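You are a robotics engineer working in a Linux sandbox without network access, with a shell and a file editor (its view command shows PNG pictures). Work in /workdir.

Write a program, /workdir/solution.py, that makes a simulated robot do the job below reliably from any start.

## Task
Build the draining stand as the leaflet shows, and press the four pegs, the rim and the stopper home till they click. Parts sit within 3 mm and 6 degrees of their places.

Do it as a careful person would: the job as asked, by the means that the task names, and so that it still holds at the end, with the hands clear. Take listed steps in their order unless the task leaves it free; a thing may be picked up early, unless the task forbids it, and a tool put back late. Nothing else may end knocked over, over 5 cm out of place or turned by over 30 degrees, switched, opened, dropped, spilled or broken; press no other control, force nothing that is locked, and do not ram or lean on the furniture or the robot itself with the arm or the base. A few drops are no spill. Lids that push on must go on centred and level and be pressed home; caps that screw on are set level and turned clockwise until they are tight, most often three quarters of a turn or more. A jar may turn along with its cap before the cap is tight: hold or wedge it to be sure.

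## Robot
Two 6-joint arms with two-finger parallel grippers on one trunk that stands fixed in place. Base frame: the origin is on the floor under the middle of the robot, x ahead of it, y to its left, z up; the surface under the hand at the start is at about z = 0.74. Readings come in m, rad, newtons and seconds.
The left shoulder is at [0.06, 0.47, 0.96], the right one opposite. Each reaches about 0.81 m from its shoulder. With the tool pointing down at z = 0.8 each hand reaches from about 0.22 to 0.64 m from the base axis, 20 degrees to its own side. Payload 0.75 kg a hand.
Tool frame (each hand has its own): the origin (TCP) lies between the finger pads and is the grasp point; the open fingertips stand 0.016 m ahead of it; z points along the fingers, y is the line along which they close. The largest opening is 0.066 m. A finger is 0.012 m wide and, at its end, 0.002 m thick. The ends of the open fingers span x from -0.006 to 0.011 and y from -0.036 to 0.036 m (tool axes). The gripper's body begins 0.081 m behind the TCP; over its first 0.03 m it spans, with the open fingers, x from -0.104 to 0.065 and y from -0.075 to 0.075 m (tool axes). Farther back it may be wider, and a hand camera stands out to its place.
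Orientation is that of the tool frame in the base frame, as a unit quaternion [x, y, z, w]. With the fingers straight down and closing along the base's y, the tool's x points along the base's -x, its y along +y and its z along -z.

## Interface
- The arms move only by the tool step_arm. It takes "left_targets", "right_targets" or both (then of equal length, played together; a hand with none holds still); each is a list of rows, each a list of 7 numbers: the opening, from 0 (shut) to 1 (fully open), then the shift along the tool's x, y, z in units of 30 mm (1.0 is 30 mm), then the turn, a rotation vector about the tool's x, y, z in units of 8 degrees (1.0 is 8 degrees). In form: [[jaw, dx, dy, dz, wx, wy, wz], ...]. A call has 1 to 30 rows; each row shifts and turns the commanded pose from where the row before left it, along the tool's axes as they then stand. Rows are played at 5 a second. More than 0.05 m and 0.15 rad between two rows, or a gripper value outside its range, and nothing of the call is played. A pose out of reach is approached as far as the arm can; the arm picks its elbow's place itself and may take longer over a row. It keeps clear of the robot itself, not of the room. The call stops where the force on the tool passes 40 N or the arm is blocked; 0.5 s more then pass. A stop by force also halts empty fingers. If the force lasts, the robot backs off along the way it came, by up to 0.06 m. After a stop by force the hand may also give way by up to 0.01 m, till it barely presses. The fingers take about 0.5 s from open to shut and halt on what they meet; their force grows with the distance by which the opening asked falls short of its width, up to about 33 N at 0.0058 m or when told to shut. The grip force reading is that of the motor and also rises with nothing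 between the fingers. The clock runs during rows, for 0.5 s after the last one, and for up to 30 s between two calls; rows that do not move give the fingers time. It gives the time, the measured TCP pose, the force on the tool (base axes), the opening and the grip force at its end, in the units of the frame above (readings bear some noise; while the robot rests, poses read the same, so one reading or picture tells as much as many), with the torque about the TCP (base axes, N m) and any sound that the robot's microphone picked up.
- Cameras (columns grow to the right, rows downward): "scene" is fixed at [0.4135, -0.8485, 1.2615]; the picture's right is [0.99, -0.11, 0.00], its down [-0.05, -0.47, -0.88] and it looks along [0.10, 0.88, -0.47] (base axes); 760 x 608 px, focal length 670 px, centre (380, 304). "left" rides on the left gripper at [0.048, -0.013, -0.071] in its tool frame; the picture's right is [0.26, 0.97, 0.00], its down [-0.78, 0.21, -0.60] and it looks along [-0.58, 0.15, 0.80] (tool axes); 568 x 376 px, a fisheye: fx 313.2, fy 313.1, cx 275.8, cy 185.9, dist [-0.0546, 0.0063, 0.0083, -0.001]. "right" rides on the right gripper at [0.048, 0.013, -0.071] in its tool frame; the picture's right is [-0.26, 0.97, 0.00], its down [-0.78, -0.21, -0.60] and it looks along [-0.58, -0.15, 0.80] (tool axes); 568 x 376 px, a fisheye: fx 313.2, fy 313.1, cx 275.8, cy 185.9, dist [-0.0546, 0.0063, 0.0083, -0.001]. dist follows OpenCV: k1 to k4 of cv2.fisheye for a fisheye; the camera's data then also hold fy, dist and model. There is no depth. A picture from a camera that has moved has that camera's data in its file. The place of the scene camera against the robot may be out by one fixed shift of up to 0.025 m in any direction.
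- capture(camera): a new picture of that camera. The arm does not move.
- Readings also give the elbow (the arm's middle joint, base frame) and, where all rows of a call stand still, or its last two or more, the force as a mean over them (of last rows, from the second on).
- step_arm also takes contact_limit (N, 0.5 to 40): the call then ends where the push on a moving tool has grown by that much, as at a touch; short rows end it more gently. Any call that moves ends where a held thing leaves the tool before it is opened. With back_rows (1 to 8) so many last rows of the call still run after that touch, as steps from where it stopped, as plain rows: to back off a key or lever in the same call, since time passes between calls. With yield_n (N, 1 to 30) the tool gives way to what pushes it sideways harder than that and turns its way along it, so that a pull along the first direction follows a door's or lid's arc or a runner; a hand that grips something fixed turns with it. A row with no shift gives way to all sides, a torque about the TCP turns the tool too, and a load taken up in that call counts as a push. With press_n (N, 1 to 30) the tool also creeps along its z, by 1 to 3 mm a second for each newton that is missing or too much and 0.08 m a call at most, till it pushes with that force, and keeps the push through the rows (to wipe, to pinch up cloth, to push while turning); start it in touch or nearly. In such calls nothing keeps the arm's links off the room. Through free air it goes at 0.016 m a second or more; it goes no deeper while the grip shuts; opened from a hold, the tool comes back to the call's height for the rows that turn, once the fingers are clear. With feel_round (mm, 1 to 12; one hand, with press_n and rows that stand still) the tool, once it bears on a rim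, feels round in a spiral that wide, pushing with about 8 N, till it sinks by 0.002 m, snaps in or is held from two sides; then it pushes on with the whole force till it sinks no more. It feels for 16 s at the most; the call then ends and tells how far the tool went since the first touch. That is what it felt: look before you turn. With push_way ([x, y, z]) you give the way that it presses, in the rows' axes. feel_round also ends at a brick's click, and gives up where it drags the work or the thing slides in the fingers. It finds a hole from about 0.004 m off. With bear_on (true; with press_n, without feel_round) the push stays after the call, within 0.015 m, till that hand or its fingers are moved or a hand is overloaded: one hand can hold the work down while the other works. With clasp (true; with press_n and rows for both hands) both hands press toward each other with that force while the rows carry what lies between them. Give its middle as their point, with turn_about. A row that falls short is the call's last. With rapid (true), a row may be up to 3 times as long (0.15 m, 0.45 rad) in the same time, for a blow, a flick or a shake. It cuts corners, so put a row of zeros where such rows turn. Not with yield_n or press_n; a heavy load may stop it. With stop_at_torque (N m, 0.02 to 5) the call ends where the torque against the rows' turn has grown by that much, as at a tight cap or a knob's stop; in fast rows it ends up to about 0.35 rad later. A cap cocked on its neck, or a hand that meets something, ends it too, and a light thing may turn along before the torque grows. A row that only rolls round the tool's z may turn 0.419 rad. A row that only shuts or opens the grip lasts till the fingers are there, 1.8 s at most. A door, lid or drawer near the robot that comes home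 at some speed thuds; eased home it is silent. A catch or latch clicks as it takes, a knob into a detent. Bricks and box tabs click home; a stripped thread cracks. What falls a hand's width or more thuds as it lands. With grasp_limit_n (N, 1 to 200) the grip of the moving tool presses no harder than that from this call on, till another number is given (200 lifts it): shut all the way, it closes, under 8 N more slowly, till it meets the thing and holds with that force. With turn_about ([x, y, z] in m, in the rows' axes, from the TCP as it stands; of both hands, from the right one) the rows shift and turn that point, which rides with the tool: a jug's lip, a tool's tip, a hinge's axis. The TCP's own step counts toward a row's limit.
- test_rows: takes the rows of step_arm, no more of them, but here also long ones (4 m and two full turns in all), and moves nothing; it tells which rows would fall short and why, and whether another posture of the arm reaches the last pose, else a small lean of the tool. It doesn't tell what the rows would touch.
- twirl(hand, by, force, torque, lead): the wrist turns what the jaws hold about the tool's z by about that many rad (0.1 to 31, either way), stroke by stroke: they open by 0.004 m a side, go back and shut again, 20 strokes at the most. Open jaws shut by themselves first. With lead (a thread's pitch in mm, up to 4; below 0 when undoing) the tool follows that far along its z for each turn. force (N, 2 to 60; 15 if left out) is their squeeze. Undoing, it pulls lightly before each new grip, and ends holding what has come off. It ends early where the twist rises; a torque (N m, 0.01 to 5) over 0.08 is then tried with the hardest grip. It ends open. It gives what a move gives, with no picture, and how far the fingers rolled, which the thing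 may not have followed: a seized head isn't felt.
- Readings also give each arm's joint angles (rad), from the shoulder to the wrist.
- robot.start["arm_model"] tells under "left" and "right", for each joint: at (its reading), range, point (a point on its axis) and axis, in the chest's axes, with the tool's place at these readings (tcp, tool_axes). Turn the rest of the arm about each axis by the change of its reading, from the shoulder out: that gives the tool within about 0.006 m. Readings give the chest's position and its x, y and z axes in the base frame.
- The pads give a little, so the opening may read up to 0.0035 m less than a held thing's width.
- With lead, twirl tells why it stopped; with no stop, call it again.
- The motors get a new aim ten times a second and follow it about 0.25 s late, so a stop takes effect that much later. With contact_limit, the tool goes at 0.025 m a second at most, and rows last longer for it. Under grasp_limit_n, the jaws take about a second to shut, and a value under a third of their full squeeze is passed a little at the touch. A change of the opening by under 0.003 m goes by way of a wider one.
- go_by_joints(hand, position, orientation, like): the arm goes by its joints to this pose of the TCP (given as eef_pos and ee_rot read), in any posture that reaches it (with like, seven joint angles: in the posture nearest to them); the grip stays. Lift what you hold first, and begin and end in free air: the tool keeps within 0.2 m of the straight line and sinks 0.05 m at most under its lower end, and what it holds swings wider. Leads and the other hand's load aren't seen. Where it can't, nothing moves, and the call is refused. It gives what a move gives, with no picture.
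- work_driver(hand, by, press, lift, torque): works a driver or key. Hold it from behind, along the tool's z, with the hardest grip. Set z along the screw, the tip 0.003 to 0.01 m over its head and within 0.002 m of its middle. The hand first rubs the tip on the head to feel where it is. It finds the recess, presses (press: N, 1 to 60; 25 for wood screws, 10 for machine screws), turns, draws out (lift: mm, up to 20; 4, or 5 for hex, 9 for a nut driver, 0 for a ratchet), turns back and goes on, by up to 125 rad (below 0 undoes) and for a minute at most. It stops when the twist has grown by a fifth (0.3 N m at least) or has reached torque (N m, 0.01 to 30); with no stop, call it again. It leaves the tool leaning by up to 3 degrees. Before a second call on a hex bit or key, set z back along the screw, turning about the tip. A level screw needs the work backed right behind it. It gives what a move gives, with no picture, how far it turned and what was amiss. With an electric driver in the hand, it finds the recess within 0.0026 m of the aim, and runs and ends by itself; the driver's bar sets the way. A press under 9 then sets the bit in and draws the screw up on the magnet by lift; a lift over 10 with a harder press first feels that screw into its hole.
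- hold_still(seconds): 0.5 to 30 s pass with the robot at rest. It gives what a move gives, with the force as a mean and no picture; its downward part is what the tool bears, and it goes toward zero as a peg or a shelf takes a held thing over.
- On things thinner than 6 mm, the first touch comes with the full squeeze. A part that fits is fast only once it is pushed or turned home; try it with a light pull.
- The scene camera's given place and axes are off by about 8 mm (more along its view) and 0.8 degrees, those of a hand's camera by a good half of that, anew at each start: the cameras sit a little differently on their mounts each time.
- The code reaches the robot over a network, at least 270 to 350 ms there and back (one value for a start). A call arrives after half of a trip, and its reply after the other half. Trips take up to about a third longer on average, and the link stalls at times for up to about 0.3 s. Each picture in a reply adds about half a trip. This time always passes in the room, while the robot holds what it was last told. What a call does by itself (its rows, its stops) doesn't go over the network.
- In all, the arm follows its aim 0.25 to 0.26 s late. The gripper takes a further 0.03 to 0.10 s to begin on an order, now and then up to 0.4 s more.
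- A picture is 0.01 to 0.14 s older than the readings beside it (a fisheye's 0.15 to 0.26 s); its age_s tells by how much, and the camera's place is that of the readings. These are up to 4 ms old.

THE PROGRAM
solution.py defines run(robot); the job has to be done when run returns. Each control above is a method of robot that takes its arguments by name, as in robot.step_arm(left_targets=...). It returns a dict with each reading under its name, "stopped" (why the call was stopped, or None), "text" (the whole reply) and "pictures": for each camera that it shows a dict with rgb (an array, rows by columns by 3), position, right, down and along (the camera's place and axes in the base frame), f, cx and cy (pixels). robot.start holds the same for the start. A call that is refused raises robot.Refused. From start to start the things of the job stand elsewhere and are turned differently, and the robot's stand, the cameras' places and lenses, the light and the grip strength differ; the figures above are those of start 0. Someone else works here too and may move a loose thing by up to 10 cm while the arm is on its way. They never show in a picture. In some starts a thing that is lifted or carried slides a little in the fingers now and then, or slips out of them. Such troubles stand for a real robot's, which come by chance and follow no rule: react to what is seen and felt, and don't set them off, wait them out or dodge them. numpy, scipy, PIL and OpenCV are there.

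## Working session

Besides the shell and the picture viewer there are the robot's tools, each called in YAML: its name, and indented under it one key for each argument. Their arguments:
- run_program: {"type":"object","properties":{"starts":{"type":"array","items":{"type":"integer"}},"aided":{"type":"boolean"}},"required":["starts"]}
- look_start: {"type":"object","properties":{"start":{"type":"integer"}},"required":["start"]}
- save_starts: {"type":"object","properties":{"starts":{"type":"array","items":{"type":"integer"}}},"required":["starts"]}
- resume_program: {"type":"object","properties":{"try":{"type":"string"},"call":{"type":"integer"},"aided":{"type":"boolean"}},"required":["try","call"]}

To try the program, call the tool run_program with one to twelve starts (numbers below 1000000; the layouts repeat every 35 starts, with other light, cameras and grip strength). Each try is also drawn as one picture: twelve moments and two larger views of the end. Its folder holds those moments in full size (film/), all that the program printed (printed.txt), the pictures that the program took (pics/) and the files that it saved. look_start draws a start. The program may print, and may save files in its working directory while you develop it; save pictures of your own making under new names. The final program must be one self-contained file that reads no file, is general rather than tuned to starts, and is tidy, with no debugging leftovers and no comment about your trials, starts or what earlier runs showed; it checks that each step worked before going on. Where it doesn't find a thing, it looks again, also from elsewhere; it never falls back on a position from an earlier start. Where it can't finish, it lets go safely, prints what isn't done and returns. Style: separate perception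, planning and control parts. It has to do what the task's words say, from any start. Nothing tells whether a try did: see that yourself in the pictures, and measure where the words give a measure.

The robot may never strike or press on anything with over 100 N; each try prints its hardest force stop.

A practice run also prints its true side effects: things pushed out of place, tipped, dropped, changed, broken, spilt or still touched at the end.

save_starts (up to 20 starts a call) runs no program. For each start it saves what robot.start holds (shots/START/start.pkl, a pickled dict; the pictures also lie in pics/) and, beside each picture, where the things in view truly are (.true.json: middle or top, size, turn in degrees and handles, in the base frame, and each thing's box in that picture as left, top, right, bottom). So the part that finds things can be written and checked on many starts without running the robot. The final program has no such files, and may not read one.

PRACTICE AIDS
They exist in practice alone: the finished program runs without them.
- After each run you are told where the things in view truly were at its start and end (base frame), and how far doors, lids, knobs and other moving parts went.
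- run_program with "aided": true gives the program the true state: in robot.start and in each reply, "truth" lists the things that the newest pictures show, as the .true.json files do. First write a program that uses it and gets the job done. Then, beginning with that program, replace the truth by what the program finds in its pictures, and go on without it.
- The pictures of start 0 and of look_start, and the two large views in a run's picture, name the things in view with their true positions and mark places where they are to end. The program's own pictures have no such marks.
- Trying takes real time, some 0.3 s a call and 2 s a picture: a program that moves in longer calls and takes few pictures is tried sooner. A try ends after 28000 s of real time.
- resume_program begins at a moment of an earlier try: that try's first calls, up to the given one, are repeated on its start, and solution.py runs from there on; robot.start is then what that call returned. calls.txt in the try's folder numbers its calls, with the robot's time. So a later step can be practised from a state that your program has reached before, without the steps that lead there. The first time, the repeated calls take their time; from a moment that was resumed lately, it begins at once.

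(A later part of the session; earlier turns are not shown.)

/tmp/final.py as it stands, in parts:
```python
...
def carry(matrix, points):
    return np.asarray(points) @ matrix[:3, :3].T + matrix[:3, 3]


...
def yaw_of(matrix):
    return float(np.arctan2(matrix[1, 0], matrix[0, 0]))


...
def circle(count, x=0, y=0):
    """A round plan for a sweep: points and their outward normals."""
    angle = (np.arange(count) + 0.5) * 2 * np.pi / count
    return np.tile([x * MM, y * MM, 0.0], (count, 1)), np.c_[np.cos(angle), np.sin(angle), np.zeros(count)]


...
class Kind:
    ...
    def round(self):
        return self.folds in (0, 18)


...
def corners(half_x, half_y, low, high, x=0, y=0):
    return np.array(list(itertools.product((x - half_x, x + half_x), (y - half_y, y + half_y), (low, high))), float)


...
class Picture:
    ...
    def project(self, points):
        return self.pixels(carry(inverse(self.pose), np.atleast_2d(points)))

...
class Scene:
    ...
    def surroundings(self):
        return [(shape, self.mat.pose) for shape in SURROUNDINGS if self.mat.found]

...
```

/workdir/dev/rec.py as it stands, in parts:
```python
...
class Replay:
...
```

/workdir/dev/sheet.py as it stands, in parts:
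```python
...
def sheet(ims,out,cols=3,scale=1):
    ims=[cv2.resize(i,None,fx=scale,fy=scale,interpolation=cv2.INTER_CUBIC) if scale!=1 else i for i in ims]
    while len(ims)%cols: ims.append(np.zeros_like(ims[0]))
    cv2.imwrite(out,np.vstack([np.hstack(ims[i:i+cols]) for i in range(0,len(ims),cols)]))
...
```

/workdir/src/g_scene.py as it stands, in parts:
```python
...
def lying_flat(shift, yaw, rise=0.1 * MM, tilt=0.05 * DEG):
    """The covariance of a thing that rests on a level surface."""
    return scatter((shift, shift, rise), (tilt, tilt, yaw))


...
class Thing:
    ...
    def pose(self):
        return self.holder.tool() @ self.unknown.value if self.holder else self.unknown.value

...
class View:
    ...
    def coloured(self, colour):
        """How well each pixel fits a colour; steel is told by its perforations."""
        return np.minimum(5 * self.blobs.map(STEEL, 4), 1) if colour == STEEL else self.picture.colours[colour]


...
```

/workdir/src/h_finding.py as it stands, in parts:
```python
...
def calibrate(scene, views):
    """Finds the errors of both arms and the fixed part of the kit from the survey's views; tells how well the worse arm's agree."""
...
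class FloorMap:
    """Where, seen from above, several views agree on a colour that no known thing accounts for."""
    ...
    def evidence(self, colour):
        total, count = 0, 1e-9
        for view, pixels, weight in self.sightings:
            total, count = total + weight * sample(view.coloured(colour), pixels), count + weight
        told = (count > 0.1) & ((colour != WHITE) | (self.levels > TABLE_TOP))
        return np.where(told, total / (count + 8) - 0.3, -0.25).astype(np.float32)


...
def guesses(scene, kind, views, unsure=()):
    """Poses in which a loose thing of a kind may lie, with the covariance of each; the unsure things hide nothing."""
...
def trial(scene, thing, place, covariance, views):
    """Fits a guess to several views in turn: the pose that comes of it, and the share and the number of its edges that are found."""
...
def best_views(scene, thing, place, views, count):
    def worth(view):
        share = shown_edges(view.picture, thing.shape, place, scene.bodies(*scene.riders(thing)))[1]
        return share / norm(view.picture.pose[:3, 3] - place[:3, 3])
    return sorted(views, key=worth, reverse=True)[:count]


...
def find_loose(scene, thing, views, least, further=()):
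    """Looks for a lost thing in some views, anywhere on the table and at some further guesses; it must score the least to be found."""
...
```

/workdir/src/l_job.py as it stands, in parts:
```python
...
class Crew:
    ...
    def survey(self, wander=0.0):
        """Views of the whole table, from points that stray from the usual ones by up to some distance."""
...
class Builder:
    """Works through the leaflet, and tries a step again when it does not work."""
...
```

```bash
cd /workdir; cat src/h_finding.py
```

```text
from g_scene import *  # DEV
# ======================================================================================
# Perception, part 4: finding the kit with arms that are not yet calibrated, and finding loose things.
# ======================================================================================

TABLE_TINT = (0.0, 0.02)


def lock_on_mat(scene, view):
    """Corrects a rough belief by laying the mat, less the base, over the blue of a picture."""
    scene.enter(view)
    picture, mat = view.picture, scene.mat
    pixels = np.mgrid[4:picture.width:7, 4:picture.height:7].reshape(2, -1).T
    blue, *others = (picture.colours[colour][pixels[:, 1], pixels[:, 0]] for colour in (BLUE, WOOD, BROWN, GREEN, BLACK))
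    usable = picture.open_at(pixels) & (np.max(others, axis=0) < 0.3) & (picture.sights(pixels)[:, 2] < -0.35)
    blue, sights, eye = blue[usable], picture.sights(pixels[usable]), picture.pose[:3, 3]
    base_place = inverse(mat.pose) @ scene.base.pose

    def expected(place, width):
        start, ways = carry(inverse(place), eye), sights @ place[:3, :3]

        def outside(shape, frame, z):
            points = carry(inverse(frame), start + ways * ((z - start[2]) / ways[:, 2])[:, None])
            return (np.abs(points[:, :2]) - shape.high[:2]).max(axis=1)

        inside = np.min([-outside(MAT.shape, np.eye(4), 0)] + [outside(BASE.shape, base_place, z) for z in (0, 17 * MM)], axis=0)
        return 0.5 + 0.5 * np.tanh(inside / width)

    rows, place = scene.against_camera(view, mat), mat.pose
    stiffness = np.linalg.inv(scene.belief.spread(rows) + FIT_NOISE)
    for width in np.repeat([40, 25, 15, 9, 5], 5) * MM:
        now = expected(place, width)
        slope = np.stack([(expected(nudged(place, 1e-5 * step), width) - now) / 1e-5 for step in np.eye(6)], axis=1)
        information = 0.3 * slope.T @ slope
        pull = 0.3 * slope.T @ (blue - now) - stiffness @ difference(place, mat.pose)
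        place = nudged(place, np.linalg.solve(information + stiffness, pull))
    moved = difference(place, mat.pose)
    scene.belief.learn(rows, information, (information + stiffness) @ moved, scatter(3 * MM, 0.4 * DEG))


def orient_base(scene, views):
    """Tells which way round the base lies, from its cup, spout and studs."""
    base, scores = scene.base, []
    for half_turn in (np.eye(4), flat_pose(0, 0, 0, np.pi)):
        fits = [align(view.picture, base.shape, base.pose @ half_turn, scatter(2 * MM, 0.5 * DEG), scene.bodies(base)) for view in views]
        scores.append(sum(fit.found for fit in fits if fit))
    if scores[1] > scores[0]:
        base.unknown.value = base.pose @ flat_pose(0, 0, 0, np.pi)


def lay_out_kit(scene):
    """Expects the holders on the mat, and the hoops and pegs in them; the other parts have stood on the mat at first."""
    for part in scene.loose_parts:
        part.unknown.value = scene.mat.pose
    for holder, place, slots, parts in ((scene.hoop_holder, HOOP_HOLDER_PLACE, HOOP_SLOTS, scene.hoops),
                                        (scene.peg_holder, PEG_HOLDER_PLACE, PEG_SLOTS, scene.pegs)):
        holder.expect(scene.mat.pose @ place, lying_flat(5 * MM, 1.5 * DEG), scene.mat)
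        for part, slot in zip(parts, holder.pose @ np.array(slots)):
            part.expect(slot, part.play(lying_flat(0.5 * MM, 0.7 * DEG, 0.3 * MM, 1.2 * DEG), place=slot), holder)
            part.rests_on = holder


def balance(arm, views):
    """Finds a camera's colour cast: most of what it sees in a survey is the grey of the table."""
    tints = [picture.tints()[(arm.lens.blocked == 0) & (picture.smooth.min(axis=2) > 40) & (picture.smooth.max(axis=2) < 240)]
             for picture in (view.picture for view in views)]
    arm.cast = np.median(np.vstack(tints), axis=0) - TABLE_TINT
    for view in views:
        view.picture.colours = view.picture.classify(arm.cast)


# Each round through the views starts from a share of the first doubt, and trusts a single fit more than the last round did.
CALIBRATION = ((1.0, scatter(3 * MM, 0.6 * DEG), 1), (0.3, scatter(1 * MM, 0.25 * DEG), -1),
               (0.1, scatter(0.3 * MM, 0.1 * DEG), 1), (0.05, FIT_NOISE, -1))


def calibrate(scene, views):
    """Finds the errors of both arms and the fixed part of the kit from the survey's views; tells how well the worse arm's agree."""
    own_views = {arm: [view for view in views if view.arm is arm] for arm in scene.arms}
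    for arm, own in own_views.items():
        scene.fit_mount(arm, own)
        balance(arm, own)
    scene.mat.expect(MAT_PLACE, lying_flat(60 * MM, 3 * DEG))
    scene.base.expect(MAT_PLACE @ BASE_PLACE, lying_flat(12 * MM, 3 * DEG), scene.mat)
    for _ in range(2):
        for arm in scene.arms:
            arm.distrust()
        scene.mat.expect(scene.mat.pose, lying_flat(60 * MM, 3 * DEG))
        scene.base.expect(scene.mat.pose @ BASE_PLACE, lying_flat(12 * MM, 3 * DEG), scene.mat)
        for view in views:
            lock_on_mat(scene, view)
    lay_out_kit(scene)
    rough = scene.belief.covariance.copy()
    for share, noise, order in CALIBRATION:
        scene.belief.covariance, scene.noise = share * rough, noise
        for view in views[::order]:
            scene.observe([view])
        orient_base(scene, views)
        hook('pass', scene, views)  # DEV
    return min(tally([fit for view in own for fit in view.fits.values()])[1] for own in own_views.values())


CELL = 4 * MM
WORK_AREA = (-0.19, 0.37, -0.62, 0.62)      # the table top round the middle of the mat: x from, to, y from, to
VIEW_NOISE = scatter(0.6 * MM, 0.3 * DEG)


class FloorMap:
    """Where, seen from above, several views agree on a colour that no known thing accounts for."""

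    def __init__(self, scene, views, height, by_spots, unsure):
        x0, x1, y0, y1 = WORK_AREA + np.repeat(scene.mat.pose[:2, 3], 2)
        self.cells = np.stack(np.meshgrid(np.arange(x0, x1, CELL), np.arange(y0, y1, CELL), [0.0], indexing="ij"), axis=-1)[:, :, 0]
        self.levels = scene.level(self.cells)
        self.cells[..., 2] = self.levels + height
        points, self.sightings = self.cells.reshape(-1, 3), []
        screens = scene.bodies(scene.mat, None if by_spots else scene.base, *unsure) + scene.surroundings()
        for view in views:
            picture, eye = view.picture, view.picture.pose[:3, 3]
            pixels = picture.project(points + (22 * MM * unit((eye - points) * (1, 1, 0.3)) if by_spots else 0))
            shown = np.flatnonzero(picture.open_at(pixels) & (unit(points - eye)[:, 2] < -0.3))
            beyond = points[shown] + (points[shown] - eye) * (height / (eye[2] - points[shown, 2]))[:, None]
            shown = shown[~hidden(screens, eye, beyond, 3 * MM)]
            weight = np.zeros(len(points))
            weight[shown] = np.linalg.norm(points[shown] - eye, axis=1) ** -3
            self.sightings.append((view, pixels.reshape(self.cells.shape[:2] + (2,)), weight.reshape(self.cells.shape[:2])))

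    def evidence(self, colour):
        total, count = 0, 1e-9
        for view, pixels, weight in self.sightings:
            total, count = total + weight * sample(view.coloured(colour), pixels), count + weight
        told = (count > 0.1) & ((colour != WHITE) | (self.levels > TABLE_TOP))
        return np.where(told, total / (count + 8) - 0.3, -0.25).astype(np.float32)


def resting(shape, rotation, x, y, level):
    """The pose in which a thing, so turned, rests on a level with its middle over a point."""
    middle = rotation @ shape.middle
    return pose((x - middle[0], y - middle[1], level - (shape.skin @ rotation[2]).min()), rotation)


def footprint(shape, rotation):
    flat = (shape.skin - shape.middle) @ rotation[:2].T / CELL
    half = int(shape.size / CELL) + 3
    image = np.zeros((2 * half + 1,) * 2, np.uint8)
    cv2.fillConvexPoly(image, cv2.convexHull(np.rint(flat[:, ::-1] + half).astype(np.int32)), 1)
    return image.astype(np.float32)


def guesses(scene, kind, views, unsure=()):
    """Poses in which a loose thing of a kind may lie, with the covariance of each; the unsure things hide nothing."""
    found = []
    for rest in kind.rests:
        height = np.ptp(kind.shape.skin @ rest[2])
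        floor = FloorMap(scene, views, 0.6 * height, kind is SLEEVE, unsure)
        evidence = floor.evidence(kind.colour)
        upright = abs(rest[2, 2]) > 0.9
        period = 2 * np.pi if kind in (HOOP, PEG, STOPPER) and not upright else np.pi
        yaws = [0.0] if kind.round and upright else np.arange(0, period, 7.5 * DEG if kind.shape.size > 0.06 else 30 * DEG)
        prints = [footprint(kind.shape, turn(EZ * yaw) @ rest) for yaw in yaws]
        scores = np.array([cv2.filter2D(evidence, -1, p, borderType=cv2.BORDER_CONSTANT) / p.sum() for p in prints])
        for _ in range(3):
            _, i, k = np.unravel_index(np.argmax(scores), scores.shape)
            order = np.argsort(-scores[:, i, k])[:1 if kind.shape.size > 0.06 else None]
            for n in order if scores[:, i, k].max() > -0.2 else ():
                x, y = floor.cells[i, k, :2]
                found.append((scores[n, i, k], turn(EZ * yaws[n]) @ rest, x, y))
            near = np.linalg.norm(floor.cells[..., :2] - floor.cells[i, k, :2], axis=-1) < 0.03
            onto_cell = np.c_[np.eye(2), np.array([k, i]) - len(prints[0]) // 2]
            scores[:, near | (cv2.warpAffine(prints[order[0]], onto_cell, near.shape[::-1]) > 0)] = -1
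    best = max((score for score, *_ in found), default=0)
    return [guess for score, rotation, x, y in found if score + 0.3 > 0.6 * (best + 0.3) for guess in supports(scene, kind, rotation, x, y)]


def supports(scene, kind, rotation, x, y):
    """How a thing may rest over a point: flat on the mat or the table, or leaning on the mat's edge."""
    shape = kind.shape
    on_mat = np.mean(scene.level(carry(resting(shape, rotation, x, y, 0), shape.skin)) > TABLE_TOP)
    local = carry(inverse(scene.mat.pose), (x, y, 0))
    beyond = np.abs(local[:2]) - MAT.shape.high[:2]
    shift, yaw = (9 * MM, 12 * DEG) if kind is SLEEVE else (4 * MM, 4 * DEG if shape.size > 0.06 else 12 * DEG)
    flat = [level for level, possible in ((MAT_TOP, on_mat > 0.3), (TABLE_TOP, on_mat < 0.2)) if possible]
    options = [(resting(shape, rotation, x, y, level), lying_flat(shift, yaw, 0.2 * MM, 0.2 * DEG), 1.0) for level in flat]
    if 0 < on_mat < 0.75:
        axis = int(np.argmax(beyond))
        hinge = np.cross(EZ, scene.mat.pose[:3, axis] * np.sign(local[axis]))
        reach = np.ptp(shape.skin @ rotation.T @ np.cross(hinge, EZ))
        for share in (0.95, 0.5):
            tilt = np.arctan2(MAT_TOP - TABLE_TOP, share * reach)
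            place = resting(shape, turn(hinge * tilt) @ rotation, x, y, TABLE_TOP)
            options.append((place, lying_flat(shift, yaw, 1.5 * MM, 0.3 * tilt), 0.9 if beyond.max() > -4 * MM else 0.75))
    return options


def hidden(bodies, eye, points, grown):
    """Which points lie behind some bodies."""
    behind = np.zeros(len(points), bool)
    for shape, place in bodies:
        behind[~behind] = shape.hides(carry(inverse(place), eye), carry(inverse(place), points[~behind]), grown)
    return behind


def strays(scene, view, shape):
    """For each pixel: 1 where it has a shape's colour and nothing known accounts for that, 0 where something does, else -1."""
    picture = view.picture
    coloured = (np.max([view.coloured(colour) for colour in shape.colours], axis=0) > 0.5) & (picture.blocked == 0)
    rows, columns = np.nonzero(cv2.dilate(coloured.astype(np.uint8), np.ones((3, 3))))
    ends = picture.on_level(np.c_[columns, rows], TABLE_TOP)
    alike = [body for body in scene.bodies() if body[0].colours & shape.colours] + scene.surroundings()
    image = np.full(coloured.shape, -1, np.float32)
    image[rows, columns] = (carry(inverse(scene.mat.pose), ends)[:, 0] > TABLE_FRONT) & ~hidden(alike, picture.pose[:3, 3], ends, 2.5 * MM)
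    return image


class Cloud:
    """Where in the space over the table several views agree on stray colours of a shape."""

    def __init__(self, scene, views, shape):
        x0, x1, y0, y1 = WORK_AREA + np.repeat(scene.mat.pose[:2, 3], 2)
        self.corner = np.array([x0, y0, TABLE_TOP + CELL / 2])
        size = (np.array([x1 - x0, y1 - y0, 0.13]) / CELL).astype(int)
        images, votes = [strays(scene, view, shape) for view in views], np.zeros(size, np.uint8)
        for view, image in zip(views, images):
            pixels = 2 * np.argwhere(image[::2, ::2] > 0)[:, ::-1]
            for layer in range(size[2]):
                cells = np.rint((view.picture.on_level(pixels, self.corner[2] + layer * CELL) - self.corner) / CELL).astype(int)
                votes[tuple(cells[np.all((cells >= 0) & (cells < size), axis=1)].T)] += 1
        cells = np.argwhere(votes >= 2)
        self.points, total, count = self.corner + cells * CELL, np.zeros(len(cells)), 1
        for view, image in zip(views, images):
            pixels = view.picture.project(self.points)
            told = view.picture.open_at(pixels)
            told[told] = ~hidden(scene.bodies(), view.picture.pose[:3, 3], self.points[told], 0)
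            column, row = np.rint(pixels * told[:, None]).astype(int).T
            total, count = total + told * image[row, column], count + told * np.abs(image[row, column])
        self.strengths, evidence = np.maximum(total / count, 0), np.zeros(size, np.float32)
        evidence[tuple(cells.T)] = self.strengths
        self.blurred = {blur: ndimage.gaussian_filter(evidence, blur) for blur in (0.5, 1.5)}

    def at(self, points, blur):
        return ndimage.map_coordinates(self.blurred[blur], np.moveaxis((points - self.corner) / CELL, -1, 0), order=1)


def fallen_guesses(scene, kind, views):
    """Poses in which a fallen thing may lie, on whatever it has landed; the search anneals from many attitudes at once."""
    shape, cloud, random = kind.shape, Cloud(scene, views, kind.shape), np.random.default_rng(0)
    if cloud.strengths.max(initial=0) < 0.4:
        return []
    skin = random.choice(shape.skin, 50)
    inner, outer = (skin + depth * shape.outward(skin) - shape.middle for depth in (-2 * MM, 7 * MM))
    tilts = np.arange(0, min(angle_between(kind.rests[-1][:, 2], EZ) + 46 * DEG, 181 * DEG), 45 * DEG)
    attitudes = np.array([about_z(yaw * DEG) @ about_x(tilt) for tilt in tilts for yaw in range(0, 360, 30)])
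    turns = np.repeat(attitudes[:, None], 200, axis=1)
    anchors = random.choice(cloud.points, turns.shape[:2], p=cloud.strengths ** 3 / np.sum(cloud.strengths ** 3))
    middles = anchors - np.einsum("aijk,aik->aij", turns, random.choice(inner, turns.shape[:2]))
    each = np.arange(len(attitudes))[:, None]
    for spread in 0.72 ** np.arange(9):
        filled, around = (cloud.at(middles[:, :, None] + probes @ np.swapaxes(turns, 2, 3), 1.5 if spread > 0.3 else 0.5).mean(axis=2)
                          for probes in (inner, outer[::2]))
        straying = np.linalg.norm(turns - attitudes[:, None], axis=(2, 3)) / np.sqrt(2)
        scores = (filled - 0.4 * around) / (1 + 0.5 * straying ** 2)
        order = np.argsort(-scores, axis=1)[:, np.arange(100) % 5]
        best = scores.max(axis=1), turns[each, order][:, 0], middles[each, order][:, 0]
        noise = random.standard_normal(order.shape + (6,)) * spread * (np.arange(100) >= 5)[:, None]
        turns = Rotation.from_rotvec(0.25 * noise[..., 3:].reshape(-1, 3)).as_matrix().reshape(order.shape + (3, 3)) @ turns[each, order]
        middles = middles[each, order] + 0.2 * shape.size * noise[..., :3]
    places = pose(best[2] - best[1] @ shape.middle, best[1])
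    scores = best[0] * [1 - 0.15 * ramp(unrest(kind, place), 0, 30 * DEG) for place in places]
    chosen = []
    for k in np.argsort(-scores)[:np.sum(scores > 0.7 * scores.max())]:
        if len(chosen) < 16 and not any(same_pose(kind, places[k], other) for other in chosen):
            chosen.append(places[k])
    return [(place, scatter(3 * MM, min(6 * MM / shape.size, 14 * DEG)), 0.97) for place in chosen]


def unrest(kind, place):
    """By what angle a pose differs from the ways in which a thing lies on a level surface."""
    return min(abs(angle_between(place[:3, 2], EZ) - angle_between(rest[:, 2], EZ)) for rest in kind.rests)


def same_pose(kind, a, b):
    """Whether two poses of a thing are about alike."""
    limit = min(8 * MM / kind.shape.size, 20 * DEG)
    return norm(carry(a, kind.shape.middle) - carry(b, kind.shape.middle)) < 6 * MM and angle_between(a[:3, 2], b[:3, 2]) < limit \
        and (kind.round or abs(a[:3, 0] @ b[:3, 0]) > np.cos(limit))


def trial(scene, thing, place, covariance, views):
    """Fits a guess to several views in turn: the pose that comes of it, and the share and the number of its edges that are found."""
    others, covariance = scene.bodies(*scene.riders(thing)), thing.play(covariance, place=place) + thing.spin(place, 7 * DEG)
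    for view in views[:3]:
        fit = align(view.picture, thing.shape, place, covariance + FIT_NOISE, others, view.blobs)
        if fit and fit.agreement > 0.25:
            softened = np.linalg.solve(np.eye(6) + fit.information @ VIEW_NOISE, fit.information)
            place, covariance = fit.pose, np.linalg.inv(np.linalg.inv(covariance + FIT_NOISE) + 0.3 * softened)
    fits = [fit for fit in (refine(view.picture, thing.shape, place, place, VIEW_NOISE, others, (3, 2)) for view in views) if fit]
    return place, sum(fit.agreement * fit.share for fit in fits) / (sum(fit.share for fit in fits) + 0.15), tally(fits)[0]


def best_views(scene, thing, place, views, count):
    def worth(view):
        share = shown_edges(view.picture, thing.shape, place, scene.bodies(*scene.riders(thing)))[1]
        return share / norm(view.picture.pose[:3, 3] - place[:3, 3])
    return sorted(views, key=worth, reverse=True)[:count]


def best_guess(scene, thing, candidates, views):
    """The score, the fitted pose and the covariance of the candidate that the views bear out best."""
    best, most = (0.0, None, None), 0.0
    for place, covariance, liking in candidates:
        chosen = best_views(scene, thing, place, views, 4)
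        fitted, agreement, found = trial(scene, thing, place, covariance, chosen)
        hook('trial', scene, thing, place, fitted, agreement * liking, chosen)  # DEV
        if agreement * liking * found ** 0.35 > most and not scene.taken(thing, fitted):
            best, most = (agreement * liking, fitted, covariance), agreement * liking * found ** 0.35
    return best


def toppling_way(before, middle):
    """Where the axis of a thing is likely to point after a fall from a pose: as it did, or else with its upper end ahead."""
    return before[:3, 2] + 0.5 * before[2, 2] * unit((middle - before[:3, 3]) * (1, 1, 0))


def holes_shown(scene, thing, place, views):
    """Above zero where some views bear out the holes of a thing at a pose, below where they miss them."""
    fits = [align(view.picture, thing.shape, place, VIEW_NOISE, scene.bodies(thing), view.blobs) for view in views]
    return sum(fit.creases for fit in fits if fit)


def find_loose(scene, thing, views, least, further=()):
    """Looks for a lost thing in some views, anywhere on the table and at some further guesses; it must score the least to be found."""
    score, place, covariance = best_guess(scene, thing, [*further, *guesses(scene, thing.kind, views)], views)
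    if score > least:
        before, covariance = thing.pose, np.minimum(covariance, scatter(2 * MM, 3 * DEG))
        thing.expect(place, thing.play(covariance, place=place) + thing.spin(place, 2 * DEG), scene.mat)
        thing.toppled |= bool(abs(place[2, 2]) < 0.9)
        if thing.kind is SLEEVE and place[:3, 2] @ toppling_way(before, thing.middle) < 0:
            thing.turn_over()
        if thing.kind is BAR and abs(place[2, 2]) < 0.9 \
                and holes_shown(scene, thing, place @ thing.ends_swapped, views) > holes_shown(scene, thing, place, views):
            thing.turn_over()
    hook('found', scene, thing, score)  # DEV
    return thing.found


def find_fallen(scene, thing, views, least, hints):
    """Looks for a lost thing on the table, on other things and at some likely poses."""
    likely = [(place, scatter(3 * MM, 4 * DEG), 1.0) for place in hints]
    return find_loose(scene, thing, views, least, likely + fallen_guesses(scene, thing.kind, views))


def find_carrier(scene, thing, views):
    """Looks for the base or a holder anywhere on the table, and moves the parts on it along; tells whether it was found."""
    candidates = [(thing.pose, lying_flat(5 * MM, 2 * DEG), 1.0)]
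    for place, _, _ in guesses(scene, thing.kind, views, scene.riders(thing)):
        yaw = yaw_of(thing.pose) + wrap(yaw_of(place) - yaw_of(thing.pose), np.pi)
        candidates.append((flat_pose(*place[:2, 3], scene.level(place[:3, 3]), yaw), lying_flat(8 * MM, 4 * DEG), 1.0))
    score, place, _ = best_guess(scene, thing, candidates, views)
    if score > 0.4:
        scene.shake(scene.riders(thing), lying_flat(2 * MM, 1 * DEG), place @ inverse(thing.pose))
    hook('found', scene, thing, score)  # DEV
    return score > 0.4
```

```bash
cd /workdir; ls runs/026_start247/ov | head -30; ls runs/026_start247/pics | head -5; cat dev/ovs.py; cat dev/rp.py; cat dev/live.py
```

```text
0047l.jpg
0047r.jpg
0061l.jpg
0061r.jpg
0095l.jpg
0095r.jpg
0129l.jpg
0129r.jpg
0142l.jpg
0142r.jpg
0144r.jpg
0156l.jpg
0156r.jpg
0159r.jpg
0164r.jpg
0180l.jpg
0180r.jpg
0183r.jpg
0189r.jpg
0193r.jpg
0194l.jpg
0199r.jpg
0200l.jpg
0202r.jpg
0207r.jpg
0210r.jpg
0211l.jpg
0219r.jpg
0220l.jpg
0222r.jpg
000_left.json
000_left.png
000_right.json
000_right.png
000_scene.json
import sys,glob,cv2
from sheet import sheet
d=glob.glob(f'/workdir/runs/{sys.argv[1]}*')[0]; ims=[]
for a in sys.argv[2].split(','):
    lo,hi=(a.split('-')+[a])[:2] if '-' in a else (a,a)
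    for f in sorted(glob.glob(d+'/ov/*.jpg')):
        if int(lo)<=int(f.split('/')[-1][:4])<=int(hi): ims.append(cv2.imread(f))
sheet(ims,'/workdir/v/s.png',int(sys.argv[3]) if len(sys.argv)>3 else 2,float(sys.argv[4]) if len(sys.argv)>4 else 1); print(len(ims))
"""rp.py RUN:CP:UPTO ...: replays logged replies from a checkpoint with the present code"""
from live import *
import jobs,shutil
for a in sys.argv[1:]:
    run,cp,upto=a.split(':'); d=glob.glob(f'/workdir/runs/{run}*')[0]; R=rec.Replay(d+'/log.pkl',int(upto)); R.n=int(cp); out=f'/tmp/rp_{run}_{cp}'; shutil.rmtree(out,ignore_errors=True); os.makedirs(out)
    txt=open(d+'/say.txt').read(); first=re.search(rf'^{cp} == checkpoint (.*) real',txt,re.M).group(1) if (re:=__import__('re')) else 0
    def job(B):
        todo=[s for s in B.steps() if not s.done]; k=next(i for i,s in enumerate(todo) if s.part.kind.name==first)
        for s in todo[k:]: hook('checkpoint',B,s.part); B.persist(B.mount,s,attempts=9)
    go(R,resume=f'{d}/cp{int(cp):04d}.pkl',job=job,out=out,save=False); print('#',a); print(open(out+'/say.txt').read())
"""development wrapper: logs replies, draws overlays, keeps checkpoints; RESUME names a checkpoint file"""
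import os; os.environ['OMP_NUM_THREADS']=os.environ['OPENBLAS_NUM_THREADS']='1'
from vis import *
import rec,traceback,io
KINDS={k.name:k for k in (MAT,HOOP_HOLDER,PEG_HOLDER,BASE,RAIL,BAR,HOOP,PEG,GRID,SLEEVE,RIM,STOPPER)}
class P(pickle.Pickler):
    def persistent_id(s,o):
        if isinstance(o,Kind): return 'k'+o.name
        if isinstance(o,Shape): return next(('s'+k.name for k in KINDS.values() if k.shape is o),None)
        if isinstance(o,(rec.Rec,rec.Replay)): return 'robot'
        if isinstance(o,Blobs): return 'none'
def load_state(fn,robot):
    class U(pickle.Unpickler):
        def persistent_load(s,i): return robot if i=='robot' else None if i=='none' else KINDS[i[1:]] if i[0]=='k' else KINDS[i[1:]].shape
    return U(open(fn,'rb')).load()
def go(robot,resume=None,base=0,job=None,out='.',save=True):
    R=robot if isinstance(robot,rec.Replay) else rec.Rec(robot); say=open(out+'/say.txt','w',buffering=1); os.makedirs(out+'/ov',exist_ok=True); t0=time.time(); c0=time.process_time(); obs=open(out+'/obs.pkl','wb')
    def on(name,*a):
        n=R.n+base
        if name=='say': print(n,a[0],file=say)
        elif name=='observed' and B.stretches:
            S,v=a; fits=v.fits
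            if not hasattr(v,'n'): v.n=n-(1 if R.last==[v.arm.name,S.other(v.arm).name] else 0)
            cv2.imwrite(f'{out}/ov/{v.n:04d}{v.arm.name[0]}.jpg',draw(v.picture,fits,1.5,f'{v.n} {v.arm.name}'),[1,85])
            pickle.dump(dict(n=v.n-base,arm=v.arm.name,cam=v.picture.pose,blocked=np.packbits(v.picture.blocked),things=[(t.kind.name,t.found,t.pose,t.holder and t.holder.name,t.rests_on is S.base,f.agreement if f else None,f.found if f else 0,f.share if f else 0) for t in S.things for f in [fits.get(t)]]),obs); obs.flush()
            last[v.arm.name]=fits
        elif name=='checkpoint':
            print(n,'== checkpoint',a[1].kind.name if a[1] else '',f'real {time.time()-t0:.0f} cpu {time.process_time()-c0:.0f}',file=say)
            if save: P(open(f'{out}/cp{n:04d}.pkl','wb')).dump(a[0])
        elif name=='held':
            b,t,seen=a; f=last[t.holder.name].get(t); print(n,f'   held {f.agreement if f else -1:.2f} gap {t.holder.gap*1e3:.1f}',file=say)
        elif name=='report':
            b,st,tag=a; e=st.errors(); arm=st.part.holder; ag=' '.join(f'{k[0]}{f[st.part].agreement:.2f}' for k,f in last.items() if f.get(st.part)) if tag[:4] in('over','left') else ''
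            print(n,f'   {tag}: miss {e[0]*1e3:.2f} h {e[1]*1e3:.1f} tilt {e[2]/DEG:.1f} {ag}',(f'F {np.array(b.hands[arm].reply[arm.name+"_contact_force"])} gap {arm.gap*1e3:.1f}' if arm else ''),file=say)
        elif name=='found': print(n,'   found',a[1].kind.name,round(a[2],2),a[1].middle*1e3,f'T{angle_between(a[1].pose[:3,2],EZ)/DEG:.0f}',file=say)
        elif name=='tracked': trail.write(f'{n} tracked {a[1].kind.name} {a[2]:.0f} {a[3]:.2f}\n')
        elif name=='trail': trail.write(f'{n} {a[0].arm.name} odd {a[1]:.1f} {a[2]*1e3}\n')
    last={}; trail=open(out+'/trail.txt','w',buffering=1)
    HOOKS[:]=[on]
    B=load_state(resume,R) if resume else Builder(R)
    try: (job or Builder.work)(B)
    except rec.End: pass
    except Exception: print(traceback.format_exc()[-1500:],file=say); print('CRASH',R.n+base,traceback.format_exc()[-200:])
    on('checkpoint',B,None)
    return B
Scene.failed_grips=[]; Scene.searching=False; Thing.toppled=False
def inject(B,p,kinds=None,seed=None,later=0.1):
    """practice only: opens the fingers somewhere on a carry"""
    rnd=np.random.default_rng(seed or int(abs(B.scene.left.joints[0])*1e4)); play,travel=Hand.play,Hand.travel; state={'on':False}; count={}
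    def travel2(s,goal,gap=None):
        t=s.scene.held(s.arm)
        if t and norm(s.arm.tool(goal)[:3,3]-s.arm.tool()[:3,3])>0.06 and (kinds is None or t.kind in kinds):
            count[t]=count.get(t,0)+1; state['on']=rnd.random()<(p if count[t]==1 else later if count[t]<4 else 0)
        travel(s,goal,gap)
    def play2(s,aims,jaws):
        if not state['on']: return play(s,aims,jaws)
        state['on']=False; k=int(rnd.uniform(.05,.85)*(len(aims)-3)); j=min((s.width+.012)/OPENING,1)
        hook('say',f'INJECT drop of {s.scene.held(s.arm).kind.name} at row {k}/{len(aims)}')
        play(s,list(aims[:k+2])+[aims[k+1]]*3,[0]*k+[j]*5); play(s,[s.aim]*2,[0,0])
    Hand.play,Hand.travel=play2,travel2
```

```bash
cd /workdir; ls runs/026_start247/pics | sed -n 1,140p | grep png | tr '\n' ' '; cat dev/sheet.py; cat dev/rec.py
```

```text
000_left.png 000_right.png 000_scene.png 004_left.png 006_left.png 009_left.png 011_left.png 014_left.png 016_left.png 019_left.png 021_left.png 026_right.png 028_right.png 031_right.png 033_right.png 036_right.png 038_right.png 041_right.png 043_right.png 047_left.png 049_left.png 052_left.png 054_right.png 057_right.png 061_right.png 064_left.png 066_left.png 070_left.png 072_right.png 075_right.png 079_right.png 083_left.png 085_left.png 088_left.png 090_left.png 092_left.png 094_left.png 097_left.png 099_left.png 103_right.png 105_right.png 107_right.png 110_right.png 112_right.png 114_right.png 117_right.png 119_right.png 123_left.png 125_left.png 127_left.png 130_left.png 132_left.png 134_left.png 136_left.png 139_left.png 142_right.png 144_right.png 147_right.png 149_right.png 151_right.png 153_right.png 155_right.png 158_right.png 161_left.png 163_left.png 165_left.png 167_right.png 169_right.png 173_right.png 176_right.png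 import pickle,sys,cv2,numpy as np
def sheet(ims,out,cols=3,scale=1):
    ims=[cv2.resize(i,None,fx=scale,fy=scale,interpolation=cv2.INTER_CUBIC) if scale!=1 else i for i in ims]
    while len(ims)%cols: ims.append(np.zeros_like(ims[0]))
    cv2.imwrite(out,np.vstack([np.hstack(ims[i:i+cols]) for i in range(0,len(ims),cols)]))
if __name__=='__main__':
    log=pickle.load(open(sys.argv[1],'rb')); pics=[e for e in log if e[0]=='pic']
    sel=eval(sys.argv[2]); ims=[]
    for i in sel:
        im=pics[i][3]['rgb'][:,:,::-1].copy(); cv2.putText(im,f'{i} {pics[i][2]}',(5,370),0,.6,(0,0,255),2); ims.append(im)
    sheet(ims,'/workdir/v/s.png',int(sys.argv[3]) if len(sys.argv)>3 else 3,float(sys.argv[4]) if len(sys.argv)>4 else 1)
import pickle,cv2,numpy as np,os
class Rec:
    """wraps the robot, logs every reply (pictures as png bytes)"""
    def __init__(s,robot,name='log.pkl'):
        s.r=robot; s.Refused=robot.Refused; s.start=robot.start; s.f=open(name,'wb'); s.n=0; s.last=[]; s.put('start',{},robot.start)
    def put(s,name,kw,rep):
        rep=dict(rep)
        if rep.get('pictures'): rep['pictures']={k:dict(v,rgb=cv2.imencode('.png',np.asarray(v['rgb']),[cv2.IMWRITE_PNG_COMPRESSION,1])[1]) for k,v in rep['pictures'].items()}
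        pickle.dump((name,kw,rep),s.f); s.f.flush()
    def __getattr__(s,name):
        if name.startswith('__'): raise AttributeError(name)
        def call(**kw):
            s.n+=1; s.last=s.last[-1:]+[kw.get('camera')]
            try: rep=getattr(s.r,name)(**kw)
            except s.Refused as e: pickle.dump((name,kw,{'refused':str(e)}),s.f); raise
            s.put(name,kw,rep); return rep
        return call
def read(path):
    f=open(path,'rb'); out=[]
    while True:
        try: out.append(pickle.load(f))
        except EOFError: return out
def unpack(rep):
    rep=dict(rep)
    if rep.get('pictures'): rep['pictures']={k:dict(v,rgb=cv2.imdecode(v['rgb'],1)) for k,v in rep['pictures'].items()}
    return rep
class End(BaseException): pass
class Replay:
    class Refused(Exception): pass
    def __init__(s,path,upto=None):
        s.log=read(path); s.start=unpack(s.log[0][2]); s.n=0; s.last=[]; s.upto=upto or len(s.log)-1
    def __getattr__(s,name):
        if name.startswith('__'): raise AttributeError(name)
        def call(**kw):
            if s.n>=s.upto: raise End()
            s.n+=1; s.last=s.last[-1:]+[kw.get('camera')]; nm,k,rep=s.log[s.n]
            if nm!=name: print('replay diverged at',s.n,nm,name); raise End()
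            if 'refused' in rep: raise s.Refused(rep['refused'])
            return unpack(rep)
        return call
```

View /workdir/runs/026_start247/pics/000_scene.png

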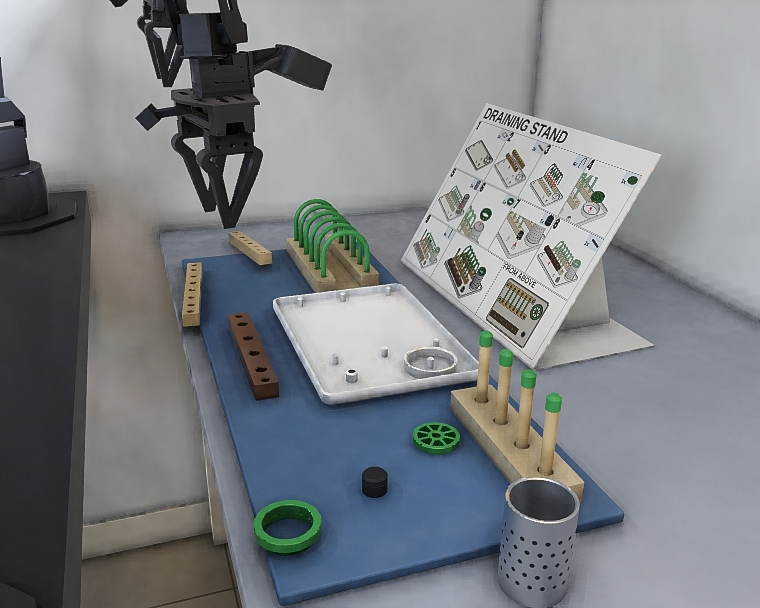

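```bash
cd /workdir/dev; cat > t_247.py <<'E'
from live import *
from sheet import sheet
import pickle
R=rec.Replay('/workdir/runs/026_start247/log.pkl',34)
B=Builder(R); s=B.scene
views=B.crew.survey(0); print(calibrate(s,views))
for t in s.loose_parts:
    if t.kind is not SLEEVE: find_loose(s,t,views,0.4)
print([t.kind.name for t in s.loose_parts])
for p,c,l in guesses(s,SLEEVE,views): print((carry(p,SLEEVE.shape.middle)*1e3).round(),p[2,2].round(2),l)
true=pose((0.520,-0.4227,0.740))
ch=best_views(s,s.sleeve,true,views,4)
print(trial(s,s.sleeve,true,lying_flat(9*MM,12*DEG,.2*MM,.2*DEG),ch)[1:])
floor=FloorMap(s,views,0.6*0.085,True,())
ev=floor.evidence(STEEL)
cv2.imwrite('/workdir/v/ev.png',cv2.resize(np.clip((ev+0.3)*255,0,255).astype(np.uint8),None,fx=3,fy=3))
ims=[]
for v in views[8:]:
    im=np.ascontiguousarray(v.picture.rgb[:,:,::-1]) if hasattr(v.picture,'rgb') else np.ascontiguousarray(v.picture.smooth[:,:,::-1]).astype(np.uint8)
    c=v.coloured(STEEL); im=im.copy(); im[c>0.5]=(im[c>0.5]*0.5+np.array([0,0,127])).astype(np.uint8)
    ims.append(im)
sheet(ims,'/workdir/v/s.png',3,1)
E
python t_247.py 2>&1 | cut -c1-250; grep -n -A28 "^class View" ../src/g_scene.py; grep -n -A45 "^class Blobs" ../src/*.py | cut -d- -f3- | cut -c1-170
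```

```text
0.7867858160650103
['peg bar', 'rail', 'rail', 'sleeve', 'rim', 'grid', 'stopper']
[713. 266. 782.] 1.0 1.0
[737. 286. 782.] 1.0 1.0
[685. 254. 782.] 1.0 1.0
[725. 266. 768.] 0.0 1.0
[725. 266. 768.] 0.0 1.0
[725. 266. 768.] 0.0 1.0
[725. 266. 768.] 0.0 1.0
[725. 266. 768.] 0.0 1.0
[725. 266. 768.] 0.0 1.0
(np.float64(0.7818287854051726), np.float64(537.6066446600989))
254:class View:
255-    """A picture with the arm that took it and the readings of both arms at that time."""
256-    picture: Picture
257-    arm: Arm
258-    postures: dict
259-    fits: dict
260-
261-    @cached_property
262-    def blobs(self):
263-        return Blobs(self.picture)
264-
265-    def coloured(self, colour):
266-        """How well each pixel fits a colour; steel is told by its perforations."""
267-        return np.minimum(5 * self.blobs.map(STEEL, 4), 1) if colour == STEEL else self.picture.colours[colour]
268-
269-
270-class Scene:
271-    """All that is known about the arms and the things."""
272-
273-    def __init__(self, start):
274-        belief = self.belief = Belief()
275-        self.left, self.right = self.arms = [Arm(name, start, belief) for name in ("left", "right")]
276-        kinds = [BASE, MAT, HOOP_HOLDER, PEG_HOLDER, BAR, SLEEVE, RIM, GRID, STOPPER] + [RAIL] * 2 + [HOOP] * 6 + [PEG] * 4
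277-        self.things = [Thing(kind, belief) for kind in kinds]
278-        self.base, self.mat, self.hoop_holder, self.peg_holder, self.bar, self.sleeve, self.rim, self.grid, self.stopper = self.things[:9]
279-        self.rails, self.hoops, self.pegs = self.things[9:11], self.things[11:17], self.things[17:]
280-        self.holders = [self.hoop_holder, self.peg_holder]
281-        self.loose_parts = [self.bar, *self.rails, self.sleeve, self.rim, self.grid, self.stopper]
282-        self.searching, self.noise = True, FIT_NOISE      # while a search is on, things may stand anywhere
../src/e_fitting.py:69:class Blobs:
    """A picture's colour maps, blurred to several scales, for finding a thing from far off."""

    def __init__(self, picture, maps=None):
        self.picture, self.maps, self.blurred = picture, dict(maps or {}), {}

    def map(self, colour, scale):
        picture = self.picture
        if colour not in self.maps:
            self.maps[colour] = spot_map(picture, picture.spots) if colour == STEEL else picture.colours[colour]
        if (colour, scale) not in self.blurred:
            known = (picture.blocked == 0).astype(np.float32)
            size = (2 * int(scale * 1.2) + 1,) * 2
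            total, count = (cv2.blur(cv2.blur(m, size), size) for m in (self.maps[colour] * known, known))
            self.blurred[colour, scale] = total / np.maximum(count, 0.05)
        return self.blurred[colour, scale]

    def scores(self, overlay, steps, scale):
        """How well the outlines fit the colours after each of many steps."""
        edges = overlay.edges
        pixels = overlay.pixels + (steps @ overlay.motion.reshape(-1, 6).T).reshape(len(steps), -1, 2)
        usable = self.picture.open_at(pixels.reshape(-1, 2)).reshape(pixels.shape[:2])
        response = np.zeros(pixels.shape[:2])
        for colour in np.unique(edges.colour):
            mine = edges.colour == colour
            image, across = self.map(colour, scale), overlay.normals[mine] * (scale + 1.5)
            if colour == STEEL:
                response[:, mine] = sample(image, pixels[:, mine])
            else:
                response[:, mine] = sample(image, pixels[:, mine] - across) - sample(image, pixels[:, mine] + across)
        return np.mean(response * usable, axis=1)


def spot_map(picture, spots):
    image = np.zeros((picture.height, picture.width), np.float32)
    for spot in spots.astype(int):
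        cv2.circle(image, tuple(map(int, spot)), 3, 1.0, -1)
    return image


def coarse_overlay(picture, shape, place, others):
    edges, _ = shown_edges(picture, shape, place, others)
    edges = edges[(edges.kind == OUTLINE) | (edges.kind == SPOT)]
    return Overlay(picture, edges[::len(edges) // 130 + 1], place) if len(edges) >= 8 else None
```

View /workdir/v/s.png

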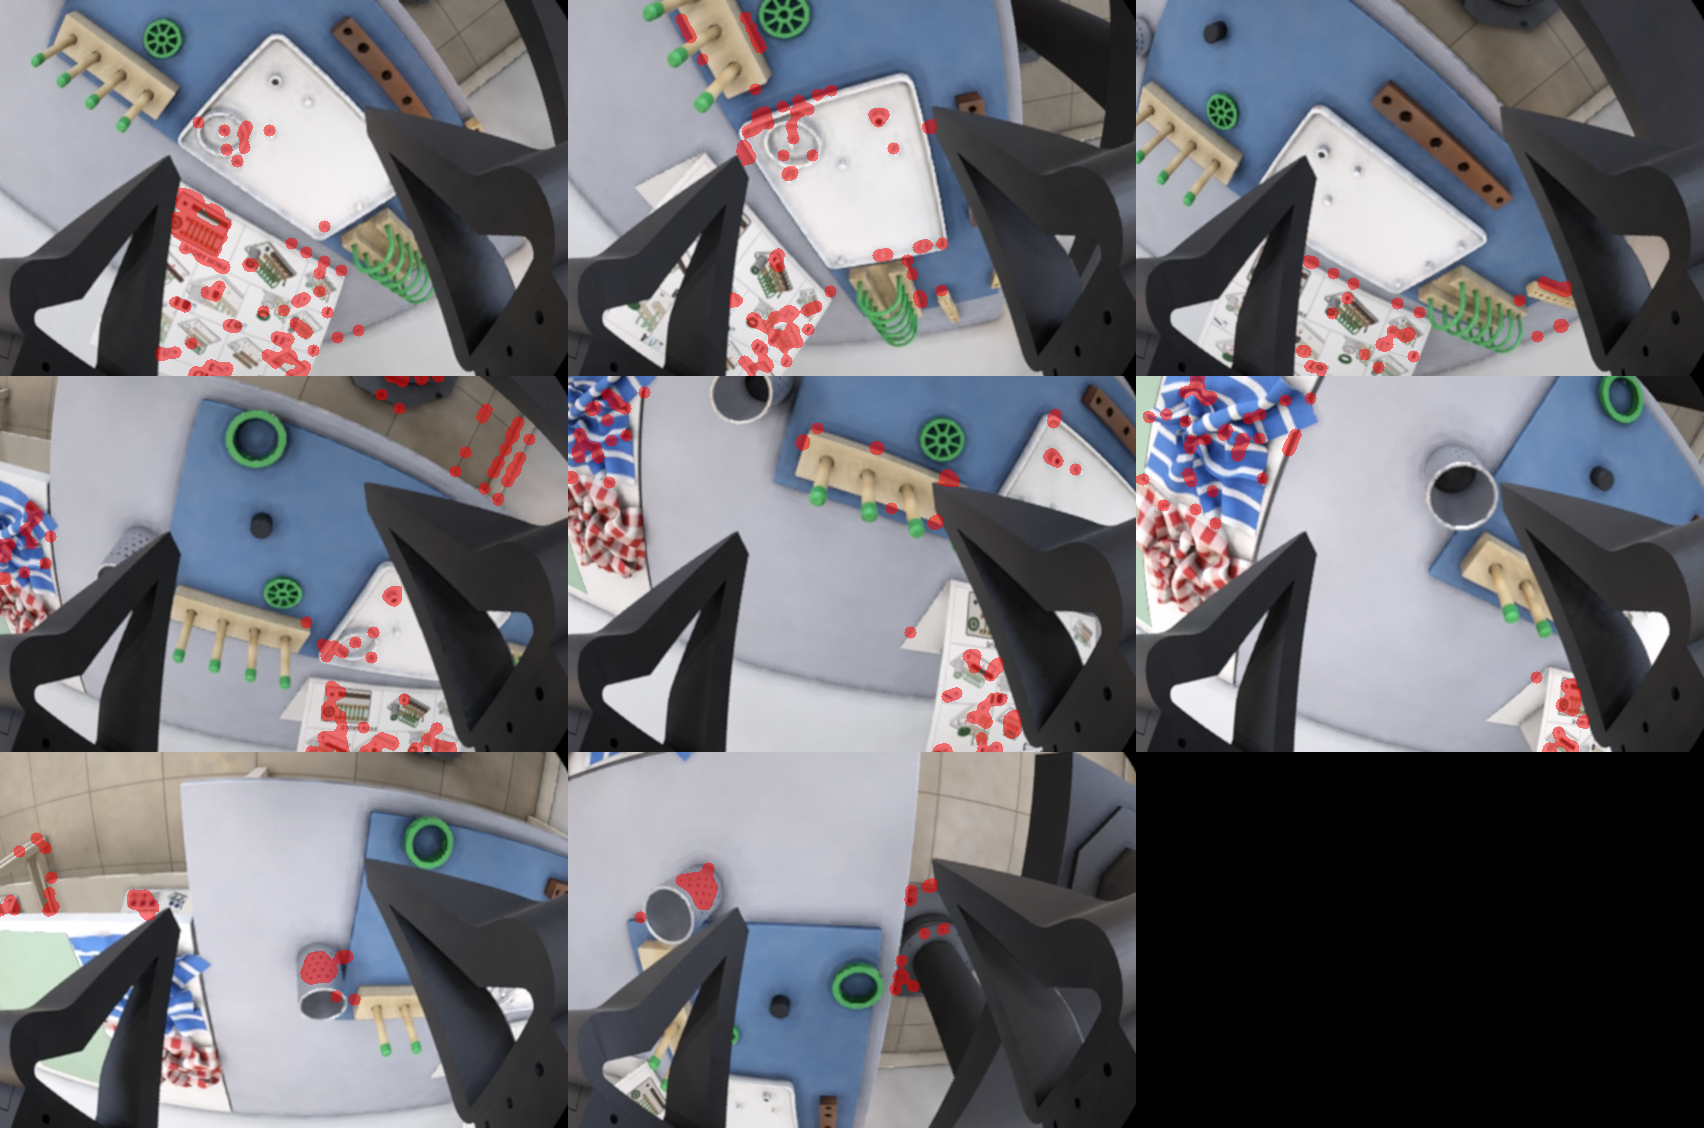

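View /workdir/v/ev.png

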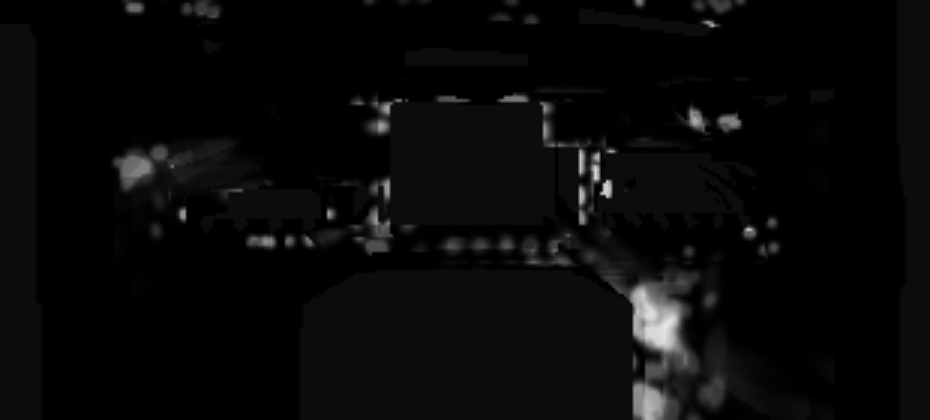

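```bash
cd /workdir/dev; cat >> t_247.py <<'E'
ims=[]
for v in views[:8]:
    im=np.ascontiguousarray(v.picture.smooth[:,:,::-1]).astype(np.uint8)
    c=v.coloured(STEEL); im=im.copy(); im[c>0.5]=(im[c>0.5]*0.5+np.array([0,0,127])).astype(np.uint8)
    for sh,pl in s.surroundings()[:1]:
        for box in ((150,215,-12,70,365),(130,215,-12,290,385)):
            cs=carry(pl,corners(*box)*MM)
            for i in range(8):
                for k in (1,2,4):
                    if not i&k:
                        for p in v.picture.project(np.linspace(cs[i],cs[i|k],60)):
                            if np.isfinite(p).all() and abs(p).max()<2000: cv2.circle(im,(int(p[0]),int(p[1])),1,(0,255,255),-1)
    p=v.picture.project(np.array([[.713,.266,.79]]))[0]; cv2.circle(im,(int(p[0]),int(p[1])),6,(255,0,255),2)
    ims.append(im)
sheet(ims,'/workdir/v/s.png',3,1)
print(s.mat.pose[:3,3],yaw_of(s.mat.pose)/DEG)
E
python t_247.py 2>&1 | tail -1| cut -c1-250
```

```text
[0.48 0.01 0.75] 0.281293046024273
```

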